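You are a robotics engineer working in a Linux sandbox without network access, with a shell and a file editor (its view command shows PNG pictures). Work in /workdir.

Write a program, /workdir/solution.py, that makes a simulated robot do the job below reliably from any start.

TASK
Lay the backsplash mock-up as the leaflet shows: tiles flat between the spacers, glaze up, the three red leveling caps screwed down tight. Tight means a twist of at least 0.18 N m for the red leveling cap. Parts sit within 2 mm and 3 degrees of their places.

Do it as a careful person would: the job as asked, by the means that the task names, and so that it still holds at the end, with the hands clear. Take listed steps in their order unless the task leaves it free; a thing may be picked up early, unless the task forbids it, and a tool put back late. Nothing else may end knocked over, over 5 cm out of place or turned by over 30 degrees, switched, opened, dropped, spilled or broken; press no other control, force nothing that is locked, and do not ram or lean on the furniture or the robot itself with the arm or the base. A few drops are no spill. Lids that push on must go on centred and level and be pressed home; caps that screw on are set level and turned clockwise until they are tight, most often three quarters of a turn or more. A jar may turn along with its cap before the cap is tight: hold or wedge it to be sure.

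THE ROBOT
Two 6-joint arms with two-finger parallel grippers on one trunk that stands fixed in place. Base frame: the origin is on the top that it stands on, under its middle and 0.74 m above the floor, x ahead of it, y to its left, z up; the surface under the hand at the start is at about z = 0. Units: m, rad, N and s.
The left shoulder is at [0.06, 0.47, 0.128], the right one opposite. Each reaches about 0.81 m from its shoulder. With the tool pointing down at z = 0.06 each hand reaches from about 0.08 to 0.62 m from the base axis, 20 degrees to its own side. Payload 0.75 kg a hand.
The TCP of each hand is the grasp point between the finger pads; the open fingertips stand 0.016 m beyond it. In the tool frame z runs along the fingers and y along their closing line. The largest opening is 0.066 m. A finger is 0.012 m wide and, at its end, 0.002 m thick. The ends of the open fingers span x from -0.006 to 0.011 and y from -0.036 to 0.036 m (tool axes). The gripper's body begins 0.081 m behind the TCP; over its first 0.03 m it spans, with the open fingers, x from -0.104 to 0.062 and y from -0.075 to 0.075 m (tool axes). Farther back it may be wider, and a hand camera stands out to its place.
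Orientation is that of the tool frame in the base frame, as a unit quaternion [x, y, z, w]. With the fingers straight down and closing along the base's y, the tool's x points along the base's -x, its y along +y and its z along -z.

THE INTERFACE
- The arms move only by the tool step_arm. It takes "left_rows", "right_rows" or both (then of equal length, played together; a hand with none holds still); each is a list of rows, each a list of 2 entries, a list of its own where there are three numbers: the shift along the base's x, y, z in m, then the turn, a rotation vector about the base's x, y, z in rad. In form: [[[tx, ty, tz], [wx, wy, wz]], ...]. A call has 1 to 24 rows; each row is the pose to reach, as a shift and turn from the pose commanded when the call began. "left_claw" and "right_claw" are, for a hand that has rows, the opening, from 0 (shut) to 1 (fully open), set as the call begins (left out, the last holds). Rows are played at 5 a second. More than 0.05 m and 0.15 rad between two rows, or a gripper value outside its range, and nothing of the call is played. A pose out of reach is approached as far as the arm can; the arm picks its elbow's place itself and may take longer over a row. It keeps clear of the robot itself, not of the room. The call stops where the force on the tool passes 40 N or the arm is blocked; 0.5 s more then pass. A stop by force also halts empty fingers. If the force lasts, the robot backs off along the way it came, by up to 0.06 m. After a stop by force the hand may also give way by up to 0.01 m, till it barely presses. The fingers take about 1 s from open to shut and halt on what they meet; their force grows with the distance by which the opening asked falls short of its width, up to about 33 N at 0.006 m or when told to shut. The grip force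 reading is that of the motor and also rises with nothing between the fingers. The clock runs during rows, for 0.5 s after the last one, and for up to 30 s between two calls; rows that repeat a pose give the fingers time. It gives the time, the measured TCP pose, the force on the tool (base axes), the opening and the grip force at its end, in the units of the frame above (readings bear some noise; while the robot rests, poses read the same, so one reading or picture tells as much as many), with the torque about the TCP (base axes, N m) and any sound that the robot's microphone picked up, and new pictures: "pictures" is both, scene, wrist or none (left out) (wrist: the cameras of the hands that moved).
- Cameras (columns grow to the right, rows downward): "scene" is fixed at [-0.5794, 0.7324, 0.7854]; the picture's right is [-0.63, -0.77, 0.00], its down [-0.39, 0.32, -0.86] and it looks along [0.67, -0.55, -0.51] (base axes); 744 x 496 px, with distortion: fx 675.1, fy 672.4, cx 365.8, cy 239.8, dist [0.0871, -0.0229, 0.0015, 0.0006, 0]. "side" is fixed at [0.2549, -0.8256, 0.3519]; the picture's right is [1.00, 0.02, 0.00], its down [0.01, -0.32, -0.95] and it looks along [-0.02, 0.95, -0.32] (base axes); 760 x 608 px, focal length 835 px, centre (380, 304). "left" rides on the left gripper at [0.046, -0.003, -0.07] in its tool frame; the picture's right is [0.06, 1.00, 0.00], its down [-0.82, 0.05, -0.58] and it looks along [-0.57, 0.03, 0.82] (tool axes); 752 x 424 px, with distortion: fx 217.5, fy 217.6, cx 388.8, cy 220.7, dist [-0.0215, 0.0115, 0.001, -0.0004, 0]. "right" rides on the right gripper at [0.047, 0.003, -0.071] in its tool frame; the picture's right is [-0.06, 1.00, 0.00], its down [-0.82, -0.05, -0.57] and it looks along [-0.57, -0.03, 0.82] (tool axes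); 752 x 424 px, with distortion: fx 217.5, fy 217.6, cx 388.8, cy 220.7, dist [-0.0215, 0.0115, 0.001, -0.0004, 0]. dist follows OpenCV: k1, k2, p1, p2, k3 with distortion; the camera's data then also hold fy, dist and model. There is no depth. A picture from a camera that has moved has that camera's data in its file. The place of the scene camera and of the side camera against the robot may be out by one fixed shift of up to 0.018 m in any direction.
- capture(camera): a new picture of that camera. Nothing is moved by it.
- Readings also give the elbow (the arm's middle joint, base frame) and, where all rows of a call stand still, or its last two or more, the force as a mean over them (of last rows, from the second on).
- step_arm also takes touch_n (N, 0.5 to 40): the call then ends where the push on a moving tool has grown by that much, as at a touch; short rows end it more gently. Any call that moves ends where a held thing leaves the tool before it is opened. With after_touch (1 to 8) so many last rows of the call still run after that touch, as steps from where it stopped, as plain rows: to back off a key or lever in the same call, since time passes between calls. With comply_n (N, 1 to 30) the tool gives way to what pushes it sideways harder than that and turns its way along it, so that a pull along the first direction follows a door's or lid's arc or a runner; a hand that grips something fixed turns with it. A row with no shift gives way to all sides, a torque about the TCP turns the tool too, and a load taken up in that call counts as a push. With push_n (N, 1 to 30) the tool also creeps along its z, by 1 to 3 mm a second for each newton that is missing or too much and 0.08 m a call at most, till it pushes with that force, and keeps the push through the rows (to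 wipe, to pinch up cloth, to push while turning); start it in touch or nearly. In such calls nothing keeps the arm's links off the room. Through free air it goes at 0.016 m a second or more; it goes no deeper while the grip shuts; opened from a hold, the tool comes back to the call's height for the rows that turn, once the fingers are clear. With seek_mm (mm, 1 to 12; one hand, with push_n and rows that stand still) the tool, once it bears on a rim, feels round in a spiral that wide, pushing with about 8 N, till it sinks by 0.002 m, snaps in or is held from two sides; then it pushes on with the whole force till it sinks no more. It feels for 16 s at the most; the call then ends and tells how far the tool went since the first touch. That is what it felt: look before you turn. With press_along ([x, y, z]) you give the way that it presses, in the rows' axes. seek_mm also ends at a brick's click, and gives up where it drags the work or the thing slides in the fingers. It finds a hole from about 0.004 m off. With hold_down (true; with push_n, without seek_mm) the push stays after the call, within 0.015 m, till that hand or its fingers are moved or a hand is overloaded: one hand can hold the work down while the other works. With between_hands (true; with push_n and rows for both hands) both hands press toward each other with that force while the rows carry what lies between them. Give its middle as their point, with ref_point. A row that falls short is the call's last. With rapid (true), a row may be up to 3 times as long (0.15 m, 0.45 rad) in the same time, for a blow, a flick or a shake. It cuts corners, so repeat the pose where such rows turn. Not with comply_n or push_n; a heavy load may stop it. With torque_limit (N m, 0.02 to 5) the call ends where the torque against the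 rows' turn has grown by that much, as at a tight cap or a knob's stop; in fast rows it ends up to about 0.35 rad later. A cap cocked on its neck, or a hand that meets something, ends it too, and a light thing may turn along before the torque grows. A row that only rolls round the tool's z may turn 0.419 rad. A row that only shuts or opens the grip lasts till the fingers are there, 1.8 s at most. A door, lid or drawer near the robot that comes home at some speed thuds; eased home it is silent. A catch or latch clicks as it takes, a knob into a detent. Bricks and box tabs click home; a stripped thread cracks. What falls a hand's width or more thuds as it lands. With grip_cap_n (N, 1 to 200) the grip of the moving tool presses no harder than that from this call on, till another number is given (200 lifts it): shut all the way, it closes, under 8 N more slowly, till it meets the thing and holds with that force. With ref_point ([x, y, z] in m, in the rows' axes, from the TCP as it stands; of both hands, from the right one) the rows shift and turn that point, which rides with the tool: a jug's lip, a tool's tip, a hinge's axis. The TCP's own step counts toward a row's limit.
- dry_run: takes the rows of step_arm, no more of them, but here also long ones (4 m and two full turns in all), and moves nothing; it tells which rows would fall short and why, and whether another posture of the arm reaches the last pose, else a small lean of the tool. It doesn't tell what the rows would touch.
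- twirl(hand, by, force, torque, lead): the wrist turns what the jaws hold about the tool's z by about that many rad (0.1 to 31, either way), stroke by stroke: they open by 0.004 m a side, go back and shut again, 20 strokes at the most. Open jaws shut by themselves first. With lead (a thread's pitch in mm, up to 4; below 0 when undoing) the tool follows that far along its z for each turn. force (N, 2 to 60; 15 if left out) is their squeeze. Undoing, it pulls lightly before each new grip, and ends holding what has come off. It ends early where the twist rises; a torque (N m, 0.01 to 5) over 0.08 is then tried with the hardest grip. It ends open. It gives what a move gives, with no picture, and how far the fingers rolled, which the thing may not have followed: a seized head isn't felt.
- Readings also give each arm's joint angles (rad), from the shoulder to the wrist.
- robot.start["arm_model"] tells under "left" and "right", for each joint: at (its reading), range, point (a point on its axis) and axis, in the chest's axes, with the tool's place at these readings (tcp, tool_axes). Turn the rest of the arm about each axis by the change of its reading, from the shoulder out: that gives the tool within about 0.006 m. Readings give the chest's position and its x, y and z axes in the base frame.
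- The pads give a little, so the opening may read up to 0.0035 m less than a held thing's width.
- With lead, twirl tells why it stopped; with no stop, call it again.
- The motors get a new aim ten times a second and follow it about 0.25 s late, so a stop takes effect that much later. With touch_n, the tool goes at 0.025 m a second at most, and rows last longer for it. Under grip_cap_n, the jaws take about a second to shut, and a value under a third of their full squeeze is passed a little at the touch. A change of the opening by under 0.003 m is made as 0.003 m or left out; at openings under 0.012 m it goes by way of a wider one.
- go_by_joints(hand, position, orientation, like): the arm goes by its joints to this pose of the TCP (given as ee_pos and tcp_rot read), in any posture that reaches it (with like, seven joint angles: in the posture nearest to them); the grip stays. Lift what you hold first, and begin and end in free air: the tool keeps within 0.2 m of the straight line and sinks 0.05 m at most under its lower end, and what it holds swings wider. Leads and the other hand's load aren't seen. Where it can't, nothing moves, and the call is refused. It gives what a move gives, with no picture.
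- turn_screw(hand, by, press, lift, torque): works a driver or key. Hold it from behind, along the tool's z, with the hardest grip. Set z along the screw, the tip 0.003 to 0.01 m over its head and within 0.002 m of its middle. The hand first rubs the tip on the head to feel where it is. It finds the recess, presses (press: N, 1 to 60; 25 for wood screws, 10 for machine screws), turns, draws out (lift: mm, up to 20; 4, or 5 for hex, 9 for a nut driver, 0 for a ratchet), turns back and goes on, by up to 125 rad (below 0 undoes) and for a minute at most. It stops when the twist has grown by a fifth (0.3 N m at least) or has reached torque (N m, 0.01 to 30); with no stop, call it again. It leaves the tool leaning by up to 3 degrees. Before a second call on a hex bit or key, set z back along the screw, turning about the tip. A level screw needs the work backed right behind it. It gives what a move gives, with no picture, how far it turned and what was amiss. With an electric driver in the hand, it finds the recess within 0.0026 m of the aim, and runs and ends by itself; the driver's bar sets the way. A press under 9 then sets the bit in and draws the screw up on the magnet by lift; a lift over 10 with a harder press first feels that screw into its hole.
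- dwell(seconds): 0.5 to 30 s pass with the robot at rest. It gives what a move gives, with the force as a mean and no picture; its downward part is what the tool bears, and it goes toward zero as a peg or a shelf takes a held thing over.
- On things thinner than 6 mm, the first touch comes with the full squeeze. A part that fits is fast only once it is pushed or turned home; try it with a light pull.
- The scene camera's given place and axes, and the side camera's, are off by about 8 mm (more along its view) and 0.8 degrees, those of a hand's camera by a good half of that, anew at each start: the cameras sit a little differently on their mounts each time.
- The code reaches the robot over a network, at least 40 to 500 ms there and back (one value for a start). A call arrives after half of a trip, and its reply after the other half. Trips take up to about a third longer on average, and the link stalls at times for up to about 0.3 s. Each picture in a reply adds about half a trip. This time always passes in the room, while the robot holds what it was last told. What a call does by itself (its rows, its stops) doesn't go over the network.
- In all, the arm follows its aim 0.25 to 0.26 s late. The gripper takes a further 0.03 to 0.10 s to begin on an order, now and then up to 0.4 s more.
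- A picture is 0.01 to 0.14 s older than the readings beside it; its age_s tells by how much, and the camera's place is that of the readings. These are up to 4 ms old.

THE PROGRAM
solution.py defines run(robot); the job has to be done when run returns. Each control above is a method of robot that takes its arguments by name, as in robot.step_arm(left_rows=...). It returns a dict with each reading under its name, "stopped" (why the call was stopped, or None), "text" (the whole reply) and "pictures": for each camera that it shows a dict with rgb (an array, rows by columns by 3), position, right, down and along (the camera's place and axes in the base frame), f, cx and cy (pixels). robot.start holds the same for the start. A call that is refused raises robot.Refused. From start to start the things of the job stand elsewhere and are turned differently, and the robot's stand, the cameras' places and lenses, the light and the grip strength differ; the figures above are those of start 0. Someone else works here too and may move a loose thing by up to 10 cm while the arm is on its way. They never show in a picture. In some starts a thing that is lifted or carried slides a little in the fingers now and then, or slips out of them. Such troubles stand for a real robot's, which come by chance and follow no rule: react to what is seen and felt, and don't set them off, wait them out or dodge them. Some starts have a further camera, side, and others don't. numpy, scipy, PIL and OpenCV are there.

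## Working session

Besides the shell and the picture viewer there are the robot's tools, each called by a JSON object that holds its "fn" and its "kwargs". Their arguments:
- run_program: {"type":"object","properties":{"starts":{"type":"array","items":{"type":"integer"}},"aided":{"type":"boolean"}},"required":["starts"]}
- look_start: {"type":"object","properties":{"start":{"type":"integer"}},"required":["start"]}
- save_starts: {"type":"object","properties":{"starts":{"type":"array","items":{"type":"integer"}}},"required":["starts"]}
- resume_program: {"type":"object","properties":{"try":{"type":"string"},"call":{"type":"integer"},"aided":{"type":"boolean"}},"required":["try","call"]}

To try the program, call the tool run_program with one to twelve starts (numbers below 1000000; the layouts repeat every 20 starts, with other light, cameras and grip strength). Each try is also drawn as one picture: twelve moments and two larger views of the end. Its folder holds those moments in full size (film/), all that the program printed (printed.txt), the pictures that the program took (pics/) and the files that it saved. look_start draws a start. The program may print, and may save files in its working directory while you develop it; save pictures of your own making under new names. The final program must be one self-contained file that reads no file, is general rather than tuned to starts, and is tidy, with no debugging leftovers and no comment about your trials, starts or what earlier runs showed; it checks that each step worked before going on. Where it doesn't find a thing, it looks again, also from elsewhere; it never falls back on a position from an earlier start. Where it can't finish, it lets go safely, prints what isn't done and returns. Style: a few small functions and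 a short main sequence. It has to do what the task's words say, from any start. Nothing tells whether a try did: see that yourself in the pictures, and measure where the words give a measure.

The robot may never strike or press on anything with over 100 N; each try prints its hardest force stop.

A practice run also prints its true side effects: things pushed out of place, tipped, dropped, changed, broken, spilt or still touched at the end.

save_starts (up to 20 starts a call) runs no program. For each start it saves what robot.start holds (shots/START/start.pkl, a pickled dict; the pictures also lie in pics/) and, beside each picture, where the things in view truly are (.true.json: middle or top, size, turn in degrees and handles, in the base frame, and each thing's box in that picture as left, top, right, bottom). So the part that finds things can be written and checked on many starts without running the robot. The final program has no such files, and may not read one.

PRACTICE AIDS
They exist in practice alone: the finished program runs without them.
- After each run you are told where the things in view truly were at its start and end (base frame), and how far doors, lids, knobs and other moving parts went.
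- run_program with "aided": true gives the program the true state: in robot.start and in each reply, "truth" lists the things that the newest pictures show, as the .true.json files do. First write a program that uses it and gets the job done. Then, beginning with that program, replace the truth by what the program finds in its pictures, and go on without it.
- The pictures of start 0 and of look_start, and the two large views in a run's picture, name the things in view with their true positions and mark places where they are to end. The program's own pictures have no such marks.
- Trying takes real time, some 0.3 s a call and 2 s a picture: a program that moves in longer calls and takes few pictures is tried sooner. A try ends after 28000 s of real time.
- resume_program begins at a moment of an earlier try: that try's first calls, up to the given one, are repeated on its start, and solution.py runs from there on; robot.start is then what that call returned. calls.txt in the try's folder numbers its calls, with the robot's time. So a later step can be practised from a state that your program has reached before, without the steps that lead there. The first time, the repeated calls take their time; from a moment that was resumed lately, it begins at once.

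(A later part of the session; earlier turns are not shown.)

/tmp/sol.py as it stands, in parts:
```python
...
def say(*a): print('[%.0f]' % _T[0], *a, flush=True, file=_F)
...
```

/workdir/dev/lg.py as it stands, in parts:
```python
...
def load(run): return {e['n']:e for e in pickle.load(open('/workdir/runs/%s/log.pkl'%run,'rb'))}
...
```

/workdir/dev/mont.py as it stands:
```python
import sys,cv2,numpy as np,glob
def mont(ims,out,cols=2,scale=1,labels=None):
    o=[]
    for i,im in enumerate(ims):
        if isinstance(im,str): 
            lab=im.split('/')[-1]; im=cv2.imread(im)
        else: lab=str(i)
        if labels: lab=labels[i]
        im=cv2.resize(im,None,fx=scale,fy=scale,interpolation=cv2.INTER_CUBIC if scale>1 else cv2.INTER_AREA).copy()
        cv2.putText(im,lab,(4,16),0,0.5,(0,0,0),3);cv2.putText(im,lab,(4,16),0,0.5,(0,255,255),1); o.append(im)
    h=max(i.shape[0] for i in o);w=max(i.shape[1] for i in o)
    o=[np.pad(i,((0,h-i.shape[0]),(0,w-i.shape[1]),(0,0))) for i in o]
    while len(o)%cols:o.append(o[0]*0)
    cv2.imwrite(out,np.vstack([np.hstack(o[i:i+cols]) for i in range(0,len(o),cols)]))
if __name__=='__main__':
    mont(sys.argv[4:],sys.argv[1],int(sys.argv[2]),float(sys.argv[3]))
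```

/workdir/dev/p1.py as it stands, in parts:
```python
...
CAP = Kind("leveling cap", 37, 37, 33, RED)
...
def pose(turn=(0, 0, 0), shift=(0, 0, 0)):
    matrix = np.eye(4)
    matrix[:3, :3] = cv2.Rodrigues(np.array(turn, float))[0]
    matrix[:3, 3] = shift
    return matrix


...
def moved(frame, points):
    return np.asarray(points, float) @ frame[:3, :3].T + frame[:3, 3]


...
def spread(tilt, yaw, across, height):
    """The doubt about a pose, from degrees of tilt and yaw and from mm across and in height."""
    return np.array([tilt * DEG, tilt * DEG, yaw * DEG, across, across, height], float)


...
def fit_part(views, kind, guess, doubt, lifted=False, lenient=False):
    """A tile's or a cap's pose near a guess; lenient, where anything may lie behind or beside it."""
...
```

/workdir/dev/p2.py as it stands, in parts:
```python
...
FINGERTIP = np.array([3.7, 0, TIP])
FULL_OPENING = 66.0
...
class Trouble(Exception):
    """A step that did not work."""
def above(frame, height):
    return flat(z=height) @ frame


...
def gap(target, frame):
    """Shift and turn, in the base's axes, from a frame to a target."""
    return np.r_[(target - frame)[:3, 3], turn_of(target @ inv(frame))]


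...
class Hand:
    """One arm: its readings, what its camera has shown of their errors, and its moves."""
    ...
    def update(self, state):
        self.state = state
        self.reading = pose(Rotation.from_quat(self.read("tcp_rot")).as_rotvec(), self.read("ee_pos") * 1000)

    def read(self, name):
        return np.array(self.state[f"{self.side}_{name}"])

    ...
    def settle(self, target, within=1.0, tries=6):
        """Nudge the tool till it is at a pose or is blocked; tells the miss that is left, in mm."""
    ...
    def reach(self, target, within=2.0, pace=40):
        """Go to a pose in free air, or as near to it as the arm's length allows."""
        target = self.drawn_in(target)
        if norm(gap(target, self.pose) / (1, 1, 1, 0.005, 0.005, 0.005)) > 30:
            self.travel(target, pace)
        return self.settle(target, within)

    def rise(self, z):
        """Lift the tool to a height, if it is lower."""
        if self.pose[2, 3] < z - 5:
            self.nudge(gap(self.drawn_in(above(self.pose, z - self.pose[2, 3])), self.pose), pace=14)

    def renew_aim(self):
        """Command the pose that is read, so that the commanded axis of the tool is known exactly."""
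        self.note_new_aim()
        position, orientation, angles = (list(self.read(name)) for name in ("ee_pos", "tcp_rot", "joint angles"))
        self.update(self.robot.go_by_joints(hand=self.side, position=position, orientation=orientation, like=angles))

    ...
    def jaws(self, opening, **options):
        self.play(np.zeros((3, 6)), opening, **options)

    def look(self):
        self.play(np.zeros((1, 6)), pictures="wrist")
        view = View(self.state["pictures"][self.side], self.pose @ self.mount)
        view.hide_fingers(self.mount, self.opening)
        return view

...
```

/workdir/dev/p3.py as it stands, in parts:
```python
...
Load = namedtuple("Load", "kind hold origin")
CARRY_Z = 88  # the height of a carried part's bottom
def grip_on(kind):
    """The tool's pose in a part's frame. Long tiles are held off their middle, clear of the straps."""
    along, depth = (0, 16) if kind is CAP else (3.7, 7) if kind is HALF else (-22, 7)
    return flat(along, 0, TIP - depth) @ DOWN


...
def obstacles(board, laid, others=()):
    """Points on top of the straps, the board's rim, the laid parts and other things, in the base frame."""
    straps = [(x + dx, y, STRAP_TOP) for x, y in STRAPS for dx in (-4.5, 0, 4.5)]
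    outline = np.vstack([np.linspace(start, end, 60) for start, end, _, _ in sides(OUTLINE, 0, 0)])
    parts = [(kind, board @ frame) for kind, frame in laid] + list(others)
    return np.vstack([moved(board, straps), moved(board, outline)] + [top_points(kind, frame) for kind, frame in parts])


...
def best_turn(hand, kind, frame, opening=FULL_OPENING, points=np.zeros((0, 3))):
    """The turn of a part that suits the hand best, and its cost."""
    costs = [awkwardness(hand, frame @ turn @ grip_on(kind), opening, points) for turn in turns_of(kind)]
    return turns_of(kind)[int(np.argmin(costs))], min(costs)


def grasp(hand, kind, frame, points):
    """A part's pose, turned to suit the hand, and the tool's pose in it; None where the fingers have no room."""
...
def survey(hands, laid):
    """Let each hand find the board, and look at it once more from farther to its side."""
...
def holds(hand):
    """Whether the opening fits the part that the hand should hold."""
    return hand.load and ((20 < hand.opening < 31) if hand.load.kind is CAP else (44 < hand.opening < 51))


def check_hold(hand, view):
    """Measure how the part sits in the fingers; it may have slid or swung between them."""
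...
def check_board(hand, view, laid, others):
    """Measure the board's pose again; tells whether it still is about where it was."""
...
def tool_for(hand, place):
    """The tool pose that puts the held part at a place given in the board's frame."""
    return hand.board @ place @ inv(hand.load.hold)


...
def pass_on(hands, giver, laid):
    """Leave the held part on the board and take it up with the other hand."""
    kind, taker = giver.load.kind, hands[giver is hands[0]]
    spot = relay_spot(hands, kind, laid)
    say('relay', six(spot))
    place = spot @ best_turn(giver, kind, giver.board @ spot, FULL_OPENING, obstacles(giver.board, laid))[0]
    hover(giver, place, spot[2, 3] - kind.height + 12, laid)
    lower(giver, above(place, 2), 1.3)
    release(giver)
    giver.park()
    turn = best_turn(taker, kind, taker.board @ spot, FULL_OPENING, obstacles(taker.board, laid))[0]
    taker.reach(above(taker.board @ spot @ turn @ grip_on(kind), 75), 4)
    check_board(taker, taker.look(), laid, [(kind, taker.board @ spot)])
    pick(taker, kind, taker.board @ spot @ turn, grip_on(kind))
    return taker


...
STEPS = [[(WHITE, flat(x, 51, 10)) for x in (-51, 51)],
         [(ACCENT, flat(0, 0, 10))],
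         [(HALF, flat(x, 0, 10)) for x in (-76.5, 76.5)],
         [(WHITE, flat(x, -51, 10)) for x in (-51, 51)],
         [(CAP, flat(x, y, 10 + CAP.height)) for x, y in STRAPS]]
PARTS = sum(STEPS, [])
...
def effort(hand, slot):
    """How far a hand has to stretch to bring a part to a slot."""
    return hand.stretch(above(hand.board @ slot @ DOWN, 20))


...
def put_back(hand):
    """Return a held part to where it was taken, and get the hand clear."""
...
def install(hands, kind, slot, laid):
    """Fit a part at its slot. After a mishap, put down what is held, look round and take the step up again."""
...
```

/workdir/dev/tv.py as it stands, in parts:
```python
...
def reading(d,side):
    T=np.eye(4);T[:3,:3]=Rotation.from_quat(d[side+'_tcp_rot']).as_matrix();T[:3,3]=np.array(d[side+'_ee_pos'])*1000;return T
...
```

```bash
cd /workdir && ls runs/040_start122/pics/*.png | awk -F/ '{print $NF}' | awk -F_ '$1>=326' | tr '\n' ' '; ls runs/040_start122/film; cat dev/res.py; cat dev/dbg.py; cat build.sh
```

```text
331_right.png 334_right.png 336_right.png 348_right.png 350_right.png 374_right.png 376_right.png 380_left.png 383_left.png 386_left.png 394_left.png 405_right.png 407_right.png 411_left.png 413_left.png 415_left.png 417_left.png 420_right.png 423_left.png 427_left.png 431_left.png 441_right.png 443_right.png 448_left.png 451_left.png 453_left.png 455_left.png 458_right.png 461_left.png 465_left.png 468_left.png 479_right.png 481_right.png 486_left.png 488_left.png 490_left.png 495_left.png 498_left.png 507_right.png 509_right.png 514_left.png 516_left.png 519_left.png 521_left.png 524_right.png 527_left.png 531_left.png 534_left.png 544_right.png 546_right.png 551_left.png 553_left.png 555_left.png 557_left.png 560_right.png 563_left.png 568_left.png 572_left.png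 00_0s.png
01_35s.png
02_72s.png
03_107s.png
04_154s.png
05_223s.png
06_313s.png
07_431s.png
08_595s.png
09_697s.png
10_815s.png
11_934s.png

# ======== dev resume helper
def rebuild(robot, run_dir, call):
    log = [e for e in pickle.load(open('/workdir/runs/%s/log.pkl' % run_dir, 'rb')) if e['call'] <= call]
    n = int(run_dir.split('start')[1]) % 20
    now = robot.start
    robot.start = pickle.load(open('/workdir/shots/%d/start.pkl' % n, 'rb'))
    hands = [Hand(robot, 'left'), Hand(robot, 'right')]
    robot.calls = call
    for h in hands:
        mine = [e for e in log if e['side'] == h.side]; e = mine[-1]
        h.mount = e['mount']; h.update(now); h.aim = h.reading[:3, :3]
        h.lean = moved(flat(yaw=-h.bearing(e['reading'])), turn_of(e['pose'] @ inv(e['reading']))); h.drop = (e['reading'] - e['pose'])[2, 3]
        b = [f for e in mine for f in e['fits'] if f[0] == 'board' and f[-1][2] > .55][-1]
        h.board = levelled(b[-1][0]); h.board[2, 3] = BED_Z
    return hands


# ======== dev logging (not part of the final file)
import pickle, os, time
np.set_printoptions(suppress=True, linewidth=200, precision=1, floatmode='fixed')
os.makedirs('dbg', exist_ok=True)
_N = [0]; _LOG = []; _T = [0]
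_F = open('say.txt', 'w')
def say(*a): print('[%.0f]' % _T[0], *a, flush=True, file=_F)
def six(T): return np.r_[T[:3, 3], np.degrees(turn_of(T @ flat(yaw=-yaw_of(T))))[:2], np.degrees(yaw_of(T))]
_look, _update, _fb, _fp = Hand.look, Hand.update, fit_board, fit_part
def _u(self, state):
    _T[0] = state['t']; _update(self, state)
    if state.get('stopped'): say('STOP', self.side, state['stopped'])
    t = state.get('text', '')
    for w in ('thud', 'click', 'crack', 'sound', 'heard'):
        if w in t: say('SOUND', t[max(0, t.find(w) - 60):t.find(w) + 80].replace('\n', ' | ')); break
Hand.update = _u
_M = open('moves.txt', 'w'); _play = Hand.play; _MV = []
def _p(self, rows, opening=None, **o):
    b = self.reading; j = self.read('joint angles'); lag = self.lag.copy(); r = _play(self, rows, opening, **o); last = np.array(rows[-1], float); g = gap(self.reading, b)
    k = np.array([1, 1, 1, 57.3, 57.3, 57.3])
    _MV.append(dict(call=self.robot.calls, side=self.side, rows=np.array(rows), o=o, before=b, after=self.reading, j0=j, j1=self.read('joint angles'), lag0=lag, lag1=self.lag.copy(), f=self.read('contact_force'), m=self.read('moment'), text=self.state['text'] if o else ''))
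    print('[%.0f] c%d' % (_T[0], self.robot.calls), self.side[0], 'n%d' % len(rows), 'cmd', last * k, 'got', g * k, 'lag', np.round(self.lag / self.slack, 1), 'F', self.read('contact_force'), 'st%.0f' % self.stretch(self.reading), opening or '', o or '', r or '', file=_M, flush=True)
    return r
Hand.play = _p
class _Cap:
    def __init__(s, robot): s.r = robot; s.last = None; s.calls = 0
    def __getattr__(s, k):
        a = getattr(s.r, k)
        if not callable(a) or k == "Refused": return a
        def f(*x, **y):
            s.calls += 1; s.last = a(*x, **y); return s.last
        return f
def _l(self):
    v = _look(self); _N[0] += 1; v.n = _N[0]; r = self.robot.last; p = dict(self.state['pictures'][self.side])
    v.im = cv2.resize((v.rgb[:, :, ::-1] * (0.7 + 0.3 * v.free[..., None])).clip(0, 255).astype(np.uint8), None, fx=1.5, fy=1.5, interpolation=cv2.INTER_CUBIC)
    cv2.imwrite('dbg/%03d.jpg' % v.n, v.im); p['rgb'] = cv2.imencode('.png', p['rgb'])[1]
    v.truth = self.state.get('truth')
    v.log = dict(n=v.n, side=self.side, pic=p, reading=self.reading, pose=self.pose, mount=self.mount, opening=self.opening, truth=v.truth, fits=[], call=self.robot.calls, t=_T[0]); _LOG.append(v.log)
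    return v
Hand.look = _l
def _draw(v, T, e, col):
    for u in v.project(T, e[:, :3]):
        cv2.circle(v.im, tuple(np.round(((u + .5) * 1.5 - .5) * 16).astype(int)), 12, col, -1, cv2.LINE_AA, 4)
    cv2.imwrite('dbg/%03d.jpg' % v.n, v.im)
def fit_board(view, guess, laid, others, doubt):
    r = _fb(view, guess, laid, others, doubt); view.log['fits'].append(('board', view.camera, guess, [(k.name, f) for k, f in laid], [(k.name, f) for k, f in others], doubt, tuple(r)[:3]))
    _draw(view, r.frame, board_edges(moved(inv(r.frame), view.camera[:3, 3])), (0, 0, 255))
    say(' #%d c%d board' % (view.n, view.log['call']), six(r.frame), 'd', six(inv(guess) @ r.frame), 'h%d %.2f' % (r.hits, r.share)); return r
def fit_part(views, kind, guess, doubt, lifted=False, lenient=False):
    r = _fp(views, kind, guess, doubt, lifted, lenient)
    for view in views:
        view.log['fits'].append((kind.name, view.camera, guess, [v.n for v in views], doubt, lifted, tuple(r)[:3]))
        if r.share > .5 or len(view.log['fits']) < 2: _draw(view, r.frame, part_edges(kind, view.eye(r.frame), lifted), (255, 0, 0) if kind is not CAP else (255, 255, 0))
    if r.share > .5 or len(view.log['fits']) < 2:
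        say(' #%d c%d' % (view.n, view.log['call']), kind.name, six(r.frame), 'd', six(inv(guess) @ r.frame), 'h%d %.2f' % (r.hits, r.share))
    return r
def truth_on_board(view, only, slot):
    if not view.truth: return
    th = view.truth['things'] if isinstance(view.truth, dict) else view.truth
    b = [t for t in th if 'backer' in t['name']]
    if not b: return
    B = flat(*np.array(b[0]["centre"][:2]) * 1000, 30, b[0]['yaw'] * DEG) @ flat(0, 4.75)
    for t in th:
        if 'tile' in t['name'][-4:] or 'cap' in t['name']:
            p = moved(inv(B), np.array(t['centre']) * 1000)
            if norm(p[:2] - slot[:2, 3]) < 25 and only in t['name']: say('   true', p - slot[:3, 3] + (0, 0, 5 if 'tile' in only else 17), wrap((t['yaw'] - b[0]['yaw']) * DEG, np.pi / 2) / DEG // .1 / 10, t.get('tilt'))
_inst = install; _SNAP = {}
def install(hands, kind, slot, laid):
    r = hands[0].robot
    _SNAP[r.calls] = dict(laid=[(k.name, f) for k, f in laid], hands=[{k: v for k, v in h.__dict__.items() if k not in ('robot', 'state', 'load')} for h in hands])
    pickle.dump(_SNAP, open('snap.pkl', 'wb')); say('SNAP', r.calls)
    return _inst(hands, kind, slot, laid)
_run = run
def run(robot):
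    t0 = time.time()
    try: _run(_Cap(robot))
    finally:
        pickle.dump(_LOG, open('log.pkl', 'wb')); pickle.dump(_MV, open('moves.pkl', 'wb')); say('real', round(time.time() - t0), 'cpu', round(time.process_time()))
cd /workdir; cat dev/p1.py dev/p2.py dev/p3.py dev/dbg.py dev/res.py $1 > solution.py; cp solution.py /tmp/sol.py; (cd /tmp; python -c "import sol")
```

```bash
cd /workdir && P=runs/040_start122/pics; python dev/mont.py /tmp/m.png 2 0.9 $P/380_left.png $P/383_left.png $P/386_left.png $P/394_left.png $P/411_left.png $P/413_left.png $P/415_left.png $P/417_left.png
```

```text
(no output)
```

View /tmp/m.png

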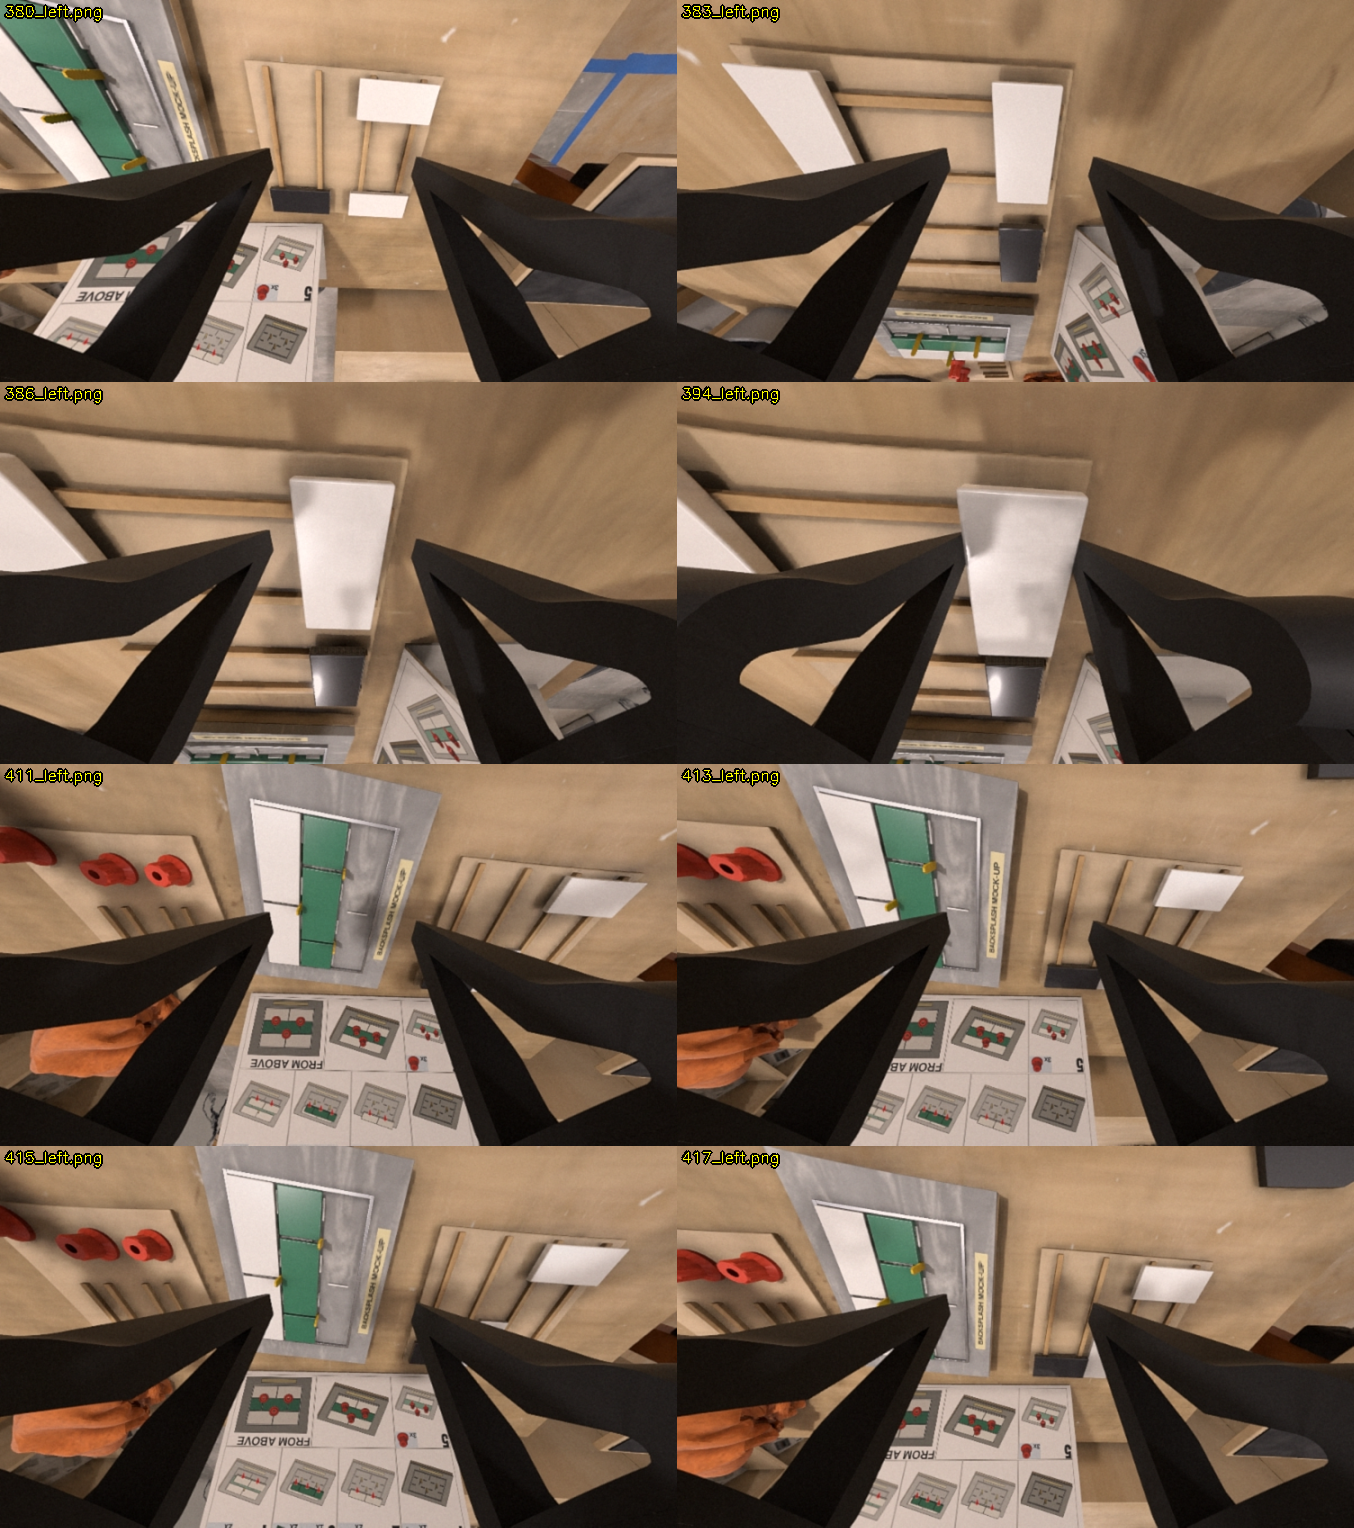

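```bash
cd /workdir && P=runs/040_start122/pics; python dev/mont.py /tmp/m.png 2 0.9 $P/423_left.png $P/427_left.png $P/431_left.png $P/465_left.png $P/468_left.png $P/572_left.png; python - <<'E'
import json
for s in (122,):
    pass
import glob
t=json.load(open(glob.glob('/workdir/shots/2/pics/*left*.true.json')[0]))
th=t['things'] if isinstance(t,dict) else t
for x in th: print({k:v for k,v in x.items() if k!='box'})
E
```

```text
{'name': 'tile backer board', 'centre': [0.317, -0.005, 0.032], 'size': [0.28, 0.22, 0.063], 'yaw': 176.0, 'tilt': 0, 'foot_top_z': [0.0, 0.063]}
{'name': 'white field tile', 'centre': [0.277, 0.362, 0.021], 'size': [0.099, 0.048, 0.01], 'yaw': -91.0, 'tilt': 0, 'foot_top_z': [0.016, 0.026]}
{'name': 'white field tile', 'centre': [0.275, 0.23, 0.021], 'size': [0.099, 0.048, 0.01], 'yaw': -91.0, 'tilt': 0, 'foot_top_z': [0.016, 0.026]}
{'name': 'white field tile', 'centre': [0.357, 0.229, 0.021], 'size': [0.099, 0.048, 0.01], 'yaw': -91.0, 'tilt': 0, 'foot_top_z': [0.016, 0.026]}
{'name': 'white field tile', 'centre': [0.441, 0.361, 0.021], 'size': [0.099, 0.048, 0.01], 'yaw': -91.0, 'tilt': 0, 'foot_top_z': [0.016, 0.026]}
{'name': 'green accent tile', 'centre': [0.359, 0.361, 0.021], 'size': [0.099, 0.048, 0.01], 'yaw': -91.0, 'tilt': 0, 'foot_top_z': [0.016, 0.026]}
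{'name': 'green half tile', 'centre': [0.376, -0.229, 0.021], 'size': [0.048, 0.048, 0.01], 'yaw': -86.0, 'tilt': 0, 'foot_top_z': [0.016, 0.026]}
{'name': 'green half tile', 'centre': [0.382, -0.315, 0.021], 'size': [0.048, 0.048, 0.01], 'yaw': -86.0, 'tilt': 0, 'foot_top_z': [0.016, 0.026]}
{'name': 'red leveling cap', 'centre': [0.289, -0.206, 0.026], 'size': [0.037, 0.037, 0.033], 'yaw': -86.0, 'tilt': 0, 'foot_top_z': [0.009, 0.042]}
{'name': 'red leveling cap', 'centre': [0.294, -0.278, 0.026], 'size': [0.037, 0.037, 0.033], 'yaw': -86.0, 'tilt': 0, 'foot_top_z': [0.009, 0.042]}
{'name': 'red leveling cap', 'centre': [0.28, -0.364, 0.026], 'size': [0.037, 0.037, 0.033], 'yaw': 78.0, 'tilt': 0, 'foot_top_z': [0.009, 0.042]}
{'name': 'small tile carrier', 'centre': [0.339, -0.275, 0.008], 'size': [0.22, 0.17, 0.016], 'yaw': -86.0, 'tilt': 0, 'foot_top_z': [0.0, 0.016]}
{'name': 'black accent tile', 'centre': [0.439, 0.229, 0.021], 'size': [0.099, 0.048, 0.01], 'yaw': -91.0, 'tilt': 0, 'foot_top_z': [0.016, 0.026]}
{'name': 'orange crew t-shirt', 'centre': [0.557, -0.418, 0.044], 'corners': [[0.641, -0.518, 0.002], [0.62, -0.342, 0.061], [0.467, -0.347, 0.003], [0.492, -0.565, 0.007]], 'top_z': 0.144, 'own_corners': [[0.463, -0.425, 0.003], [0.567, -0.399, 0.002], [0.476, -0.546, 0.012], [0.488, -0.358, 0.001]], 'lies_open': 0.12, 'neck': [0.667, -0.449, 0.005]}
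{'name': 'wide tile carrier', 'centre': [0.358, 0.295, 0.008], 'size': [0.25, 0.23, 0.016], 'yaw': -91.0, 'tilt': 0, 'foot_top_z': [0.0, 0.016]}
{'name': 'tile leaflet', 'centre': [0.609, 0.056, 0.133], 'size': [0.42, 0.193, 0.265], 'yaw': -88.0, 'tilt': 0, 'foot_top_z': [0.0, 0.265]}
```

View /tmp/m.png

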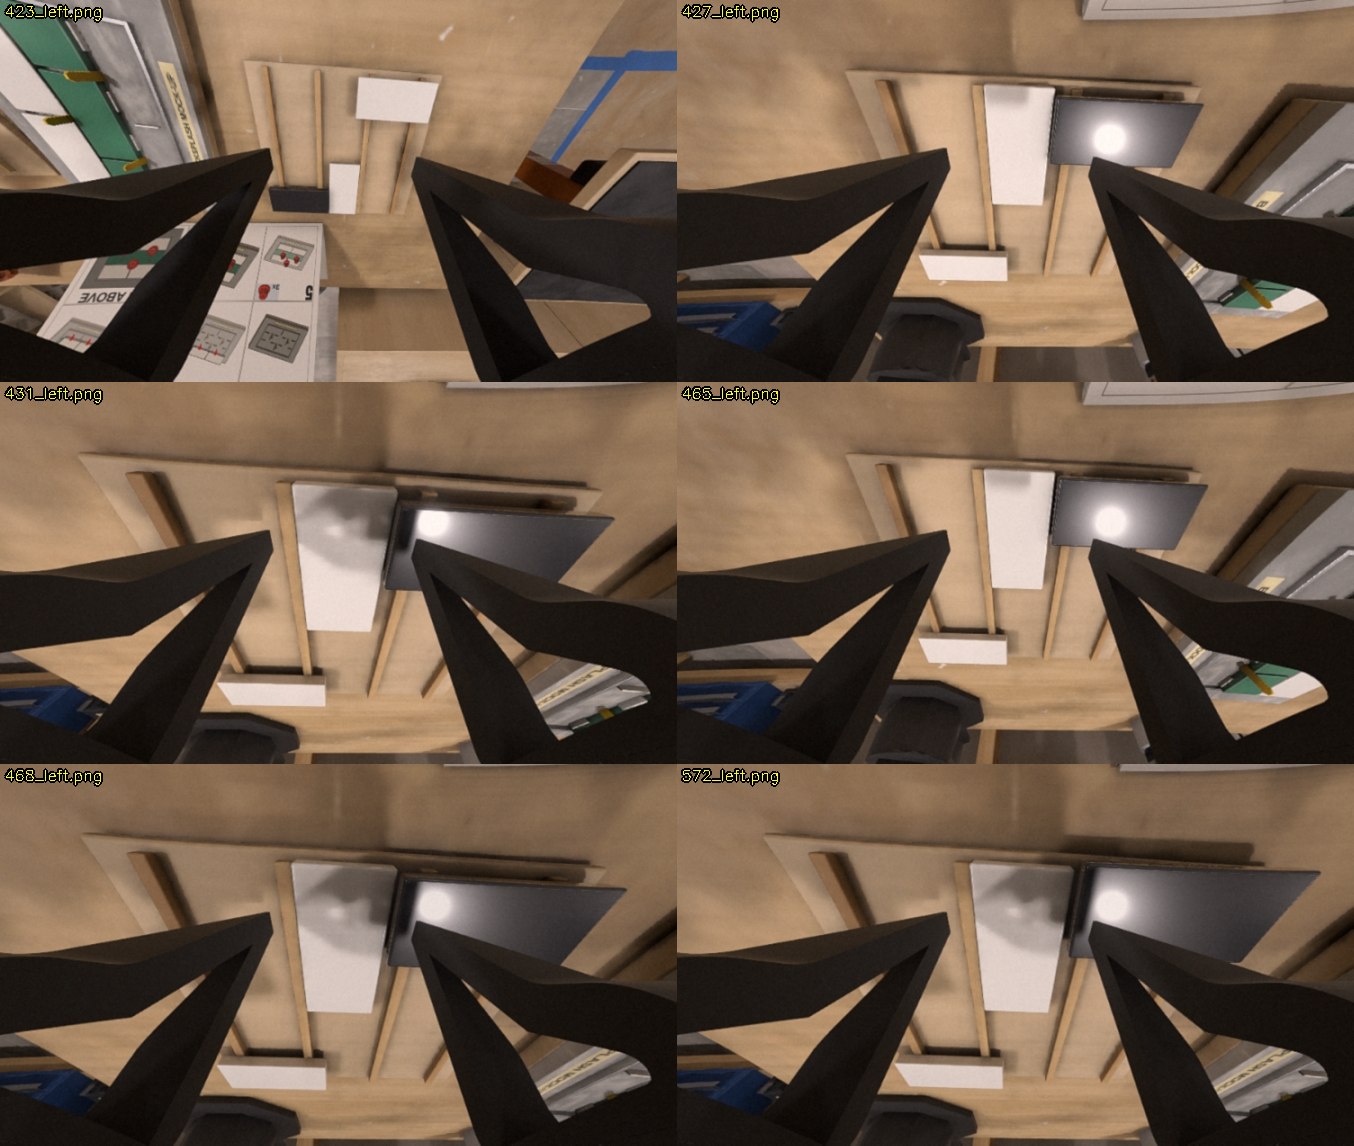

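```bash
cd /workdir && ls -t dev | head -40; grep -l -i 'drop' dev/*.py; grep -n 'def grasp' -A12 dev/p3.py; grep -n 'def pick' -A32 dev/p3.py; grep -n 'def bring(' -A22 dev/p3.py
```

```text
p1.py
p3.py
expo.py
feel.py
p2.py
seat2.py
seateval.py
seat_white.pkl
seatset.py
far.py
reach.py
p1_025.py
p3_025.py
p2_025.py
yawoff.py
drops.py
picks3.py
firsts.py
bench.py
bench_make.py
side2.py
side.py
boards2.py
boards.py
whites.py
dbg.py
picks2.py
picks.py
seat.py
trelay2.py
trelay.py
sum.py
slack.py
band.py
p3_old.py
slot2.py
renew.py
tau.py
col.py
holds.py
dev/e6.py
dev/p2.py
dev/p2_025.py
dev/res.py
60:def grasp(hand, kind, frame, points):
61-    """A part's pose, turned to suit the hand, and the tool's pose in it; None where the fingers have no room."""
62-    for shallower in (0, 3.5):
63-        turn, cost = best_turn(hand, kind, above(frame, shallower), FULL_OPENING, points)
64-        if cost < 100:
65-            return frame @ turn, above(grip_on(kind), shallower)
66-    return None
67-
68-
69-def resting_height(kind, spot, laid):
70-    """The height at which a part lies level and steady at a spot of the field, or None."""
71-    spans = [np.arange(-size / 2 - 3, size / 2 + 3.1, 1.5) for size in (kind.length, kind.width)]
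72-    points = moved(spot, grid(*spans, [0]))
234:def pick(hand, kind, frame, grip):
235-    """Take a part off its place and lift it."""
236-    say('pick', hand.side, kind.name, grip[2, 3] - grip_on(kind)[2, 3])
237-    for height, doubt in ((70, spread(2, 2, 6, 4)), (22, spread(1.5, 1.5, 2, 2))):
238-        hand.reach(frame @ above(grip, height), 2 if height < 50 else 4)
239-        if kind is CAP and height > 50:
240-            hand.renew_aim()
241-        result = fit_part([hand.look()], kind, frame, doubt)
242-        if result.share < 0.6:
243-            raise Trouble(f"the {kind.name} is not where it was seen")
244-        frame = result.frame
245-    hand.settle(frame @ above(grip, 10), 2)
246-    hand.settle(frame @ grip)
247-    miss = gap(frame @ grip, hand.pose)
248-    say('miss', miss[:3])
249-    if miss[2] < -3 or norm(miss[:2]) > 5:
250-        raise Trouble(f"the fingers do not get down beside the {kind.name}")
251-    hold = inv(hand.pose) @ frame
252-    hold[1, 3] = 0
253-    hand.load = Load(kind, hold, frame)
254-    hand.jaws(0)
255-    hand.rise(hand.pose[2, 3] + 14)
256-    check_hold(hand, hand.look())
257-    hand.rise(CARRY_Z + kind.height + grip[2, 3])
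258-    if hand.state["stopped"] or not holds(hand):
259-        raise Trouble(f"the {kind.name} does not come up with the hand")
260-
261-
262-def tool_for(hand, place):
263-    """The tool pose that puts the held part at a place given in the board's frame."""
264-    return hand.board @ place @ inv(hand.load.hold)
265-
266-
611:def bring(hands, kind, slot, laid, board_first):
612-    """Fetch a part and leave it at its slot; tells the hand that is to finish the step."""
613-    best = min(hands, key=lambda hand: effort(hand, slot))
614-    for hand, frame, others in find_parts(hands, best, kind, laid, board_first):
615-        if is_at(kind, frame, hand.board @ slot):
616-            return best
617-        choice = grasp(hand, kind, frame, obstacles(hand.board, laid, others))
618-        if choice:
619-            pick(hand, kind, *choice)
620-            if effort(hand, slot) > max(EASY_STRETCH, effort(best, slot) + 8):
621-                hand = pass_on(hands, hand, laid)
622-            (set_cap if kind is CAP else set_tile)(hand, slot, laid)
623-            return hand
624-    raise Trouble(f"no loose {kind.name} is to be seen within reach")
625-
626-
627-def install(hands, kind, slot, laid):
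628-    """Fit a part at its slot. After a mishap, put down what is held, look round and take the step up again."""
629-    hand, reason = None, f"the {kind.name} does not stay at its place"
630-    for attempt in range(ATTEMPTS):
631-        try:
632-            if attempt:
633-                for each in hands:
```

{"fn": "save_starts", "kwargs": {"starts": [122]}}

```text
shots/122: start.pkl, pics/000_scene.true.json, pics/000_right.true.json, pics/000_left.true.json, pics/000_side.true.json
```

```bash
cd /workdir && cat dev/drops.py | head -70; echo ------; tail -40 runs/032_*/solution.py | head -60; ls -d runs/03[1-9]* | tr '\n' ' '
```

```text
exec(open('/workdir/dev/lg.py').read())
import glob,os,re
for r in sorted(sum((glob.glob('/workdir/runs/%s*'%a) for a in sys.argv[1:]),[])):
    ev=[];kind=None;tp=0
    for l in open(r+'/say.txt'):
        t=float(l[1:l.index(']')]) if l[0]=='[' else 0
        m=re.search(r'pick (\w+) (.*) \S+$',l)
        if m: kind=m.group(2)
        if ' miss ' in l: tp=t
        if ('left the tool' in l and 'STOP' in l) or 'has slipped' in l or ('not in the fingers' in l and not (ev and t-ev[-1][0]<15)): ev.append((t,kind,tp))
    if not ev: continue
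    L=load(os.path.basename(r))
    def th(e): return [x for x in (things(e) or []) if kind.split()[-2 if 'cap' in kind else 0] in x['name'] and kind.split()[-1]==x['name'].split()[-1]]
    for t,kind,tp in ev:
        bef=[tuple(x['centre']) for e in L.values() if e['t']<tp for x in th(e)][-40:]
        aft={(tuple(x['centre']),x['yaw'],x.get('tilt')) for e in L.values() if t+5<e['t']<t+45 for x in th(e)}
        new=[a for a in aft if all(norm(np.subtract(a[0],b))>.003 for b in bef) and a[0][2]<.07]
        print(r[14:],t,'+%.0f'%(t-tp),kind,new[:2])
------
runs/031_start105 runs/032_start105 runs/032_start42 runs/032_start50 runs/032_start57 runs/033_start105 runs/033_start42 runs/033_start50 runs/033_start57 runs/039_start1006 runs/039_start1015 runs/039_start1027 runs/039_start1031 runs/039_start1034 runs/039_start1043 runs/039_start1044 runs/039_start105 runs/039_start1086 runs/039_start1088 runs/039_start1093 runs/039_start1099 tail: option used in invalid context -- 4
```

```bash
cd /workdir && ls runs | cut -d_ -f1 | uniq -c | tr '\n' ' '; echo; python dev/drops.py 02 039 2>&1 | cut -c1-200 | tail -70; sed -n '/^def run(robot)/,$p' runs/033_start42/solution.py | tail -n 45
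```

```text
      1 002       1 003       1 004       1 005       1 006       2 007       1 008       4 009       1 010       1 011       1 012       1 013       1 014       4 015       3 016       2 017       1 018       8 019       3 020       4 021      12 022      12 023      12 024      12 025      12 026       4 027       3 028       6 029      12 030       1 031       4 032       4 033      12 039      12 040 
022_start20 819.0 +105 leveling cap [((0.273, 0.059, 0.056), 49.0, 0), ((0.261, -0.275, 0.039), -96.0, 0)]
022_start26 506.0 +5 white tile [((0.271, 0.366, 0.021), -94.0, 0)]
022_start26 549.0 +4 white tile []
022_start26 592.0 +4 white tile []
023_start22 806.0 +6 white tile [((0.438, 0.358, 0.021), -90.0, 0)]
023_start30 189.0 +3 green accent tile []
023_start32 42.0 +6 white tile [((0.271, 0.232, 0.021), -88.0, 0)]
023_start32 433.0 +3 green accent tile []
023_start33 171.0 +9 white tile [((0.32, 0.211, 0.02), -87.0, 7), ((0.322, 0.212, 0.033), -88.0, 7)]
023_start33 213.0 +6 white tile [((0.328, 0.214, 0.021), -84.0, 0)]
023_start43 74.0 +6 white tile [((0.291, -0.007, 0.04), -83.0, 0), ((0.289, -0.006, 0.051), -82.0, 1)]
024_start32 595.0 +8 white tile [((0.299, 0.292, 0.021), -72.0, 0)]
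024_start32 948.0 +83 leveling cap [((0.286, -0.283, 0.039), -89.0, 0), ((0.382, 0.011, 0.056), 88.0, 0)]
024_start44 432.0 +6 green half tile [((0.385, -0.322, 0.021), -89.0, 0)]
024_start44 491.0 +6 green half tile [((0.387, -0.323, 0.034), -89.0, 0), ((0.389, -0.322, 0.021), -89.0, 0)]
024_start47 85.0 +7 white tile []
024_start47 565.0 +6 white tile [((0.438, 0.359, 0.021), -91.0, 0)]
024_start48 162.0 +6 white tile [((0.36, 0.241, 0.021), -87.0, 0)]
024_start49 173.0 +4 white tile []
025_start52 915.0 +92 leveling cap [((0.383, 0.007, 0.056), 93.0, 0), ((0.284, -0.282, 0.039), -89.0, 0)]
025_start57 538.0 +7 green half tile [((0.381, -0.355, 0.021), -63.0, 13)]
025_start59 530.0 +7 green half tile []
026_start62 662.0 +7 white tile [((0.279, 0.367, 0.021), -90.0, 0)]
026_start65 44.0 +6 white tile [((0.279, 0.236, 0.021), -88.0, 0)]
026_start65 320.0 +5 green accent tile [((0.36, 0.369, 0.021), -89.0, 0)]
029_start70 131.0 +8 white tile [((0.285, 0.219, 0.021), -73.0, 0)]
029_start76 384.0 +3 green half tile []
029_start76 385.0 +4 green half tile []
029_start76 700.0 +8 white tile [((0.36, -0.031, 0.043), -23.0, 5)]
039_start1006 41.0 +3 white tile []
039_start1015 84.0 +5 white tile [((0.27, 0.005, 0.04), -95.0, 0)]
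039_start1031 348.0 +6 green half tile [((0.227, 0.013, 0.058), 0.0, 0), ((0.228, 0.015, 0.04), 0.0, 0)]
039_start105 637.0 +11 white tile []
039_start1099 252.0 +9 green accent tile [((0.326, 0.269, 0.021), -88.0, 0)]
039_start1099 449.0 +6 green half tile [((0.259, -0.051, 0.04), -174.0, 0)]
    b = [t for t in th if 'backer' in t['name']]
    if not b: return
    B = flat(*np.array(b[0]["centre"][:2]) * 1000, 30, b[0]['yaw'] * DEG) @ flat(0, 4.75)
    for t in th:
        if 'tile' in t['name'][-4:] or 'cap' in t['name']:
            p = moved(inv(B), np.array(t['centre']) * 1000)
            if norm(p[:2] - slot[:2, 3]) < 25 and only in t['name']: say('   true', p - slot[:3, 3] + (0, 0, 5 if 'tile' in only else 17), wrap((t['yaw'] - b[0]['yaw']) * DEG, np.pi / 2) / DEG // .1 / 10, t.get('tilt'))
_inst = install; _SNAP = {}
def install(hands, kind, slot, laid):
    r = hands[0].robot
    _SNAP[r.calls] = dict(laid=[(k.name, f) for k, f in laid], hands=[{k: v for k, v in h.__dict__.items() if k not in ('robot', 'state', 'load')} for h in hands])
    pickle.dump(_SNAP, open('snap.pkl', 'wb')); say('SNAP', r.calls)
    return _inst(hands, kind, slot, laid)
_run = run
def run(robot):
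    t0 = time.time()
    try: _run(_Cap(robot))
    finally:
        pickle.dump(_LOG, open('log.pkl', 'wb')); pickle.dump(_MV, open('moves.pkl', 'wb')); say('real', round(time.time() - t0), 'cpu', round(time.process_time()))

# ======== dev resume helper
def rebuild(robot, run_dir, call):
    log = [e for e in pickle.load(open('/workdir/runs/%s/log.pkl' % run_dir, 'rb')) if e['call'] <= call]
    n = int(run_dir.split('start')[1]) % 20
    now = robot.start
    robot.start = pickle.load(open('/workdir/shots/%d/start.pkl' % n, 'rb'))
    hands = [Hand(robot, 'left'), Hand(robot, 'right')]
    robot.calls = call
    for h in hands:
        mine = [e for e in log if e['side'] == h.side]; e = mine[-1]
        h.mount = e['mount']; h.update(now); h.aim = h.reading[:3, :3]
        h.lean = moved(flat(yaw=-h.bearing(e['reading'])), turn_of(e['pose'] @ inv(e['reading']))); h.drop = (e['reading'] - e['pose'])[2, 3]
        b = [f for e in mine for f in e['fits'] if f[0] == 'board' and f[-1][2] > .55][-1]
        h.board = levelled(b[-1][0]); h.board[2, 3] = BED_Z
    return hands

# ======== dev: feel after every look, look again, and stop before the caps
_lt = look_at_tile
def look_at_tile(hand, kind, slot, turn, laid):
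    v = _lt(hand, kind, slot, turn, laid)
    if kind is WHITE:
        feels_flat(hand, kind, slot, turn)
        v = _lt(hand, kind, slot, turn, laid)
    return v
STEPS = STEPS[:4]
```

```bash
cd /workdir && cp dev/p3.py dev/p3_040.py && cp dev/p2.py dev/p2_040.py && cp dev/p1.py dev/p1_040.py && python - <<'E'
s=open('dev/p3.py').read()
old=s[s.index('def pick(hand, kind, frame, grip):'):s.index('def tool_for(')]
new='''def approach(hand, kind, frame, grip):
    """Lower the open fingers round a part, looking twice; tells the part's pose."""
    say('pick', hand.side, kind.name, grip[2, 3] - grip_on(kind)[2, 3])
    for height, doubt in ((70, spread(2, 2, 6, 4)), (22, spread(1.5, 1.5, 2, 2))):
        hand.reach(frame @ above(grip, height), 2 if height < 50 else 4)
        if kind is CAP and height > 50:
            hand.renew_aim()
        result = fit_part([hand.look()], kind, frame, doubt)
        if result.share < 0.6:
            raise Trouble(f"the {kind.name} is not where it was seen")
        frame = result.frame
    hand.settle(frame @ above(grip, 10), 2)
    hand.settle(frame @ grip)
    return frame


def lift(hand, kind, frame):
    """Grip the part between the fingers and raise it to the carrying height."""
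    hold = inv(hand.pose) @ frame
    hold[1, 3] = 0
    hand.load = Load(kind, hold, frame)
    hand.jaws(0)
    hand.rise(hand.pose[2, 3] + 14)
    check_hold(hand, hand.look())
    hand.rise(CARRY_Z + kind.height + hold[2, 3])
    if hand.state["stopped"] or not holds(hand):
        raise Trouble(f"the {kind.name} does not come up with the hand")


def pick(hand, kind, frame, points):
    """Take a part off its place. Where the fingers meet something beside it, try another grip."""
    for _ in range(3):
        choice = grasp(hand, kind, frame, points)
        if choice:
            frame = approach(hand, kind, *choice)
            miss = gap(frame @ grip_on(kind), hand.pose)
            say('miss', miss[:3])
            if miss[2] > -5.5 and norm(miss[:2]) < 5:
                return lift(hand, kind, frame)
            tips = FINGERTIP + np.outer((-0.5, 0.5), (0, FULL_OPENING, 0))
            points = np.vstack([points, moved(hand.pose, tips)])
            hand.rise(frame[2, 3] + 70)
    raise Trouble(f"the fingers do not get down beside the {kind.name}")


'''
s=s.replace(old,new)
old=s[s.index("    turn = best_turn(taker, kind, taker.board @ spot"):s.index("    return taker\n")]
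print(old)
new='''    points = obstacles(taker.board, laid)
    turn = best_turn(taker, kind, taker.board @ spot, FULL_OPENING, points)[0]
    taker.reach(above(taker.board @ spot @ turn @ grip_on(kind), 75), 4)
    check_board(taker, taker.look(), laid, [(kind, taker.board @ spot)])
    pick(taker, kind, taker.board @ spot, obstacles(taker.board, laid))
'''
new=new.replace("    points = obstacles(taker.board, laid)\n","").replace("FULL_OPENING, points)[0]","FULL_OPENING, obstacles(taker.board, laid))[0]")
s=s.replace(old,new)
s=s.replace('''        choice = grasp(hand, kind, frame, obstacles(hand.board, laid, others))
        if choice:
            pick(hand, kind, *choice)
''','''        points = obstacles(hand.board, laid, others)
        if grasp(hand, kind, frame, points):
            pick(hand, kind, frame, points)
''')
open('dev/p3.py','w').write(s)
E
diff dev/p3_040.py dev/p3.py | tail -30
cat > dev/r122.py <<'E'

def _run(robot):
    now = robot.start
    robot.start = pickle.load(open('/workdir/shots/122/start.pkl', 'rb'))
    hands = [Hand(robot, 'left'), Hand(robot, 'right')]
    for h in hands:
        h.update(now); h.aim = h.reading[:3, :3]
    laid = PARTS[:5]
    try:
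        for h in hands: put_back(h)
        survey(hands, laid)
        for kind, slot in sorted(STEPS[3], key=lambda part: -effort(hands[0], part[1])):
            install(hands, kind, slot, laid)
    except Trouble as t:
        print('Not done', t)
E
sh build.sh dev/r122.py
```

```text
    turn = best_turn(taker, kind, taker.board @ spot, FULL_OPENING, obstacles(taker.board, laid))[0]
    taker.reach(above(taker.board @ spot @ turn @ grip_on(kind), 75), 4)
    check_board(taker, taker.look(), laid, [(kind, taker.board @ spot)])
    pick(taker, kind, taker.board @ spot @ turn, grip_on(kind))

>     hand.rise(CARRY_Z + kind.height + hold[2, 3])
261a263,278
> def pick(hand, kind, frame, points):
>     """Take a part off its place. Where the fingers meet something beside it, try another grip."""
>     for _ in range(3):
>         choice = grasp(hand, kind, frame, points)
>         if choice:
>             frame = approach(hand, kind, *choice)
>             miss = gap(frame @ grip_on(kind), hand.pose)
>             say('miss', miss[:3])
>             if miss[2] > -5.5 and norm(miss[:2]) < 5:
>                 return lift(hand, kind, frame)
>             tips = FINGERTIP + np.outer((-0.5, 0.5), (0, FULL_OPENING, 0))
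>             points = np.vstack([points, moved(hand.pose, tips)])
>             hand.rise(frame[2, 3] + 70)
>     raise Trouble(f"the fingers do not get down beside the {kind.name}")
> 
> 
312c329
<     pick(taker, kind, taker.board @ spot @ turn, grip_on(kind))
---
>     pick(taker, kind, taker.board @ spot, obstacles(taker.board, laid))
617,619c634,636
<         choice = grasp(hand, kind, frame, obstacles(hand.board, laid, others))
<         if choice:
<             pick(hand, kind, *choice)
---
>         points = obstacles(hand.board, laid, others)
>         if grasp(hand, kind, frame, points):
>             pick(hand, kind, frame, points)
```

{"fn": "resume_program", "kwargs": {"try": "040_start122", "call": 356, "aided": true}}

```text
start 122: the program ran to its end; ended at 904 s after 157 calls; force stops 0; side effects: none; picture: runs/042_start122/film.png
truly, at the start (base frame, m): tile backer board middle [0.317, -0.005, 0.032], turned 176.0 degrees; white field tile middle [0.277, 0.362, 0.021], turned -91.0 degrees; white field tile middle [0.275, 0.23, 0.021], turned -91.0 degrees; white field tile middle [0.357, 0.229, 0.021], turned -91.0 degrees; white field tile middle [0.441, 0.361, 0.021], turned -91.0 degrees; green accent tile middle [0.359, 0.361, 0.021], turned -91.0 degrees; green half tile middle [0.376, -0.229, 0.021], turned -86.0 degrees; green half tile middle [0.382, -0.315, 0.021], turned -86.0 degrees; red leveling cap middle [0.289, -0.206, 0.026], turned -86.0 degrees; red leveling cap middle [0.294, -0.278, 0.026], turned -86.0 degrees; red leveling cap middle [0.28, -0.364, 0.026], turned 78.0 degrees; small tile carrier middle [0.339, -0.275, 0.008], turned -86.0 degrees; black accent tile middle [0.439, 0.229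, 0.021], turned -91.0 degrees; orange crew t-shirt middle [0.557, -0.418, 0.044], its own corners (two of the hem, then the upper outer ends) [[0.463, -0.425, 0.003], [0.567, -0.399, 0.002], [0.476, -0.546, 0.012], [0.488, -0.358, 0.001]], the middle of its top edge [0.667, -0.449, 0.005], 12% lying open; wide tile carrier middle [0.358, 0.295, 0.008], turned -91.0 degrees; tile leaflet middle [0.609, 0.056, 0.133], turned -88.0 degrees
truly, at the end (base frame, m): tile backer board middle [0.317, -0.005, 0.032], turned 176.0 degrees; white field tile middle [0.27, 0.045, 0.035], turned -5.0 degrees; white field tile middle [0.364, -0.064, 0.035], turned -4.0 degrees; white field tile middle [0.262, -0.057, 0.035], turned -4.0 degrees; white field tile middle [0.372, 0.037, 0.035], turned -4.0 degrees; green accent tile middle [0.317, -0.01, 0.035], turned -4.0 degrees; green half tile middle [0.393, -0.016, 0.035], turned 86.0 degrees; green half tile middle [0.241, -0.004, 0.035], turned -94.0 degrees; red leveling cap middle [0.289, -0.206, 0.026], turned -86.0 degrees; red leveling cap middle [0.294, -0.278, 0.026], turned -86.0 degrees; red leveling cap middle [0.28, -0.364, 0.026], turned 78.0 degrees; small tile carrier middle [0.339, -0.275, 0.008], turned -86.0 degrees; black accent tile middle [0.447, 0.222, 0.021], turned -89.0 degrees; wide tile carrier middle [0.359, 0.295, 0.008], turned -90.0 degrees; tile leaflet middle [0.609, 0.056, 0.133], turned -88.0 degrees; orange crew t-shirt middle [0.557, -0.418, 0.044], its own corners (two of the hem, then the upper outer ends) [[0.463, -0.425, 0.003], [0.567, -0.399, 0.002], [0.476, -0.546, 0.012], [0.488, -0.358, 0.001]], the middle of its top edge [0.667, -0.449, 0.005], 12% lying open
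```

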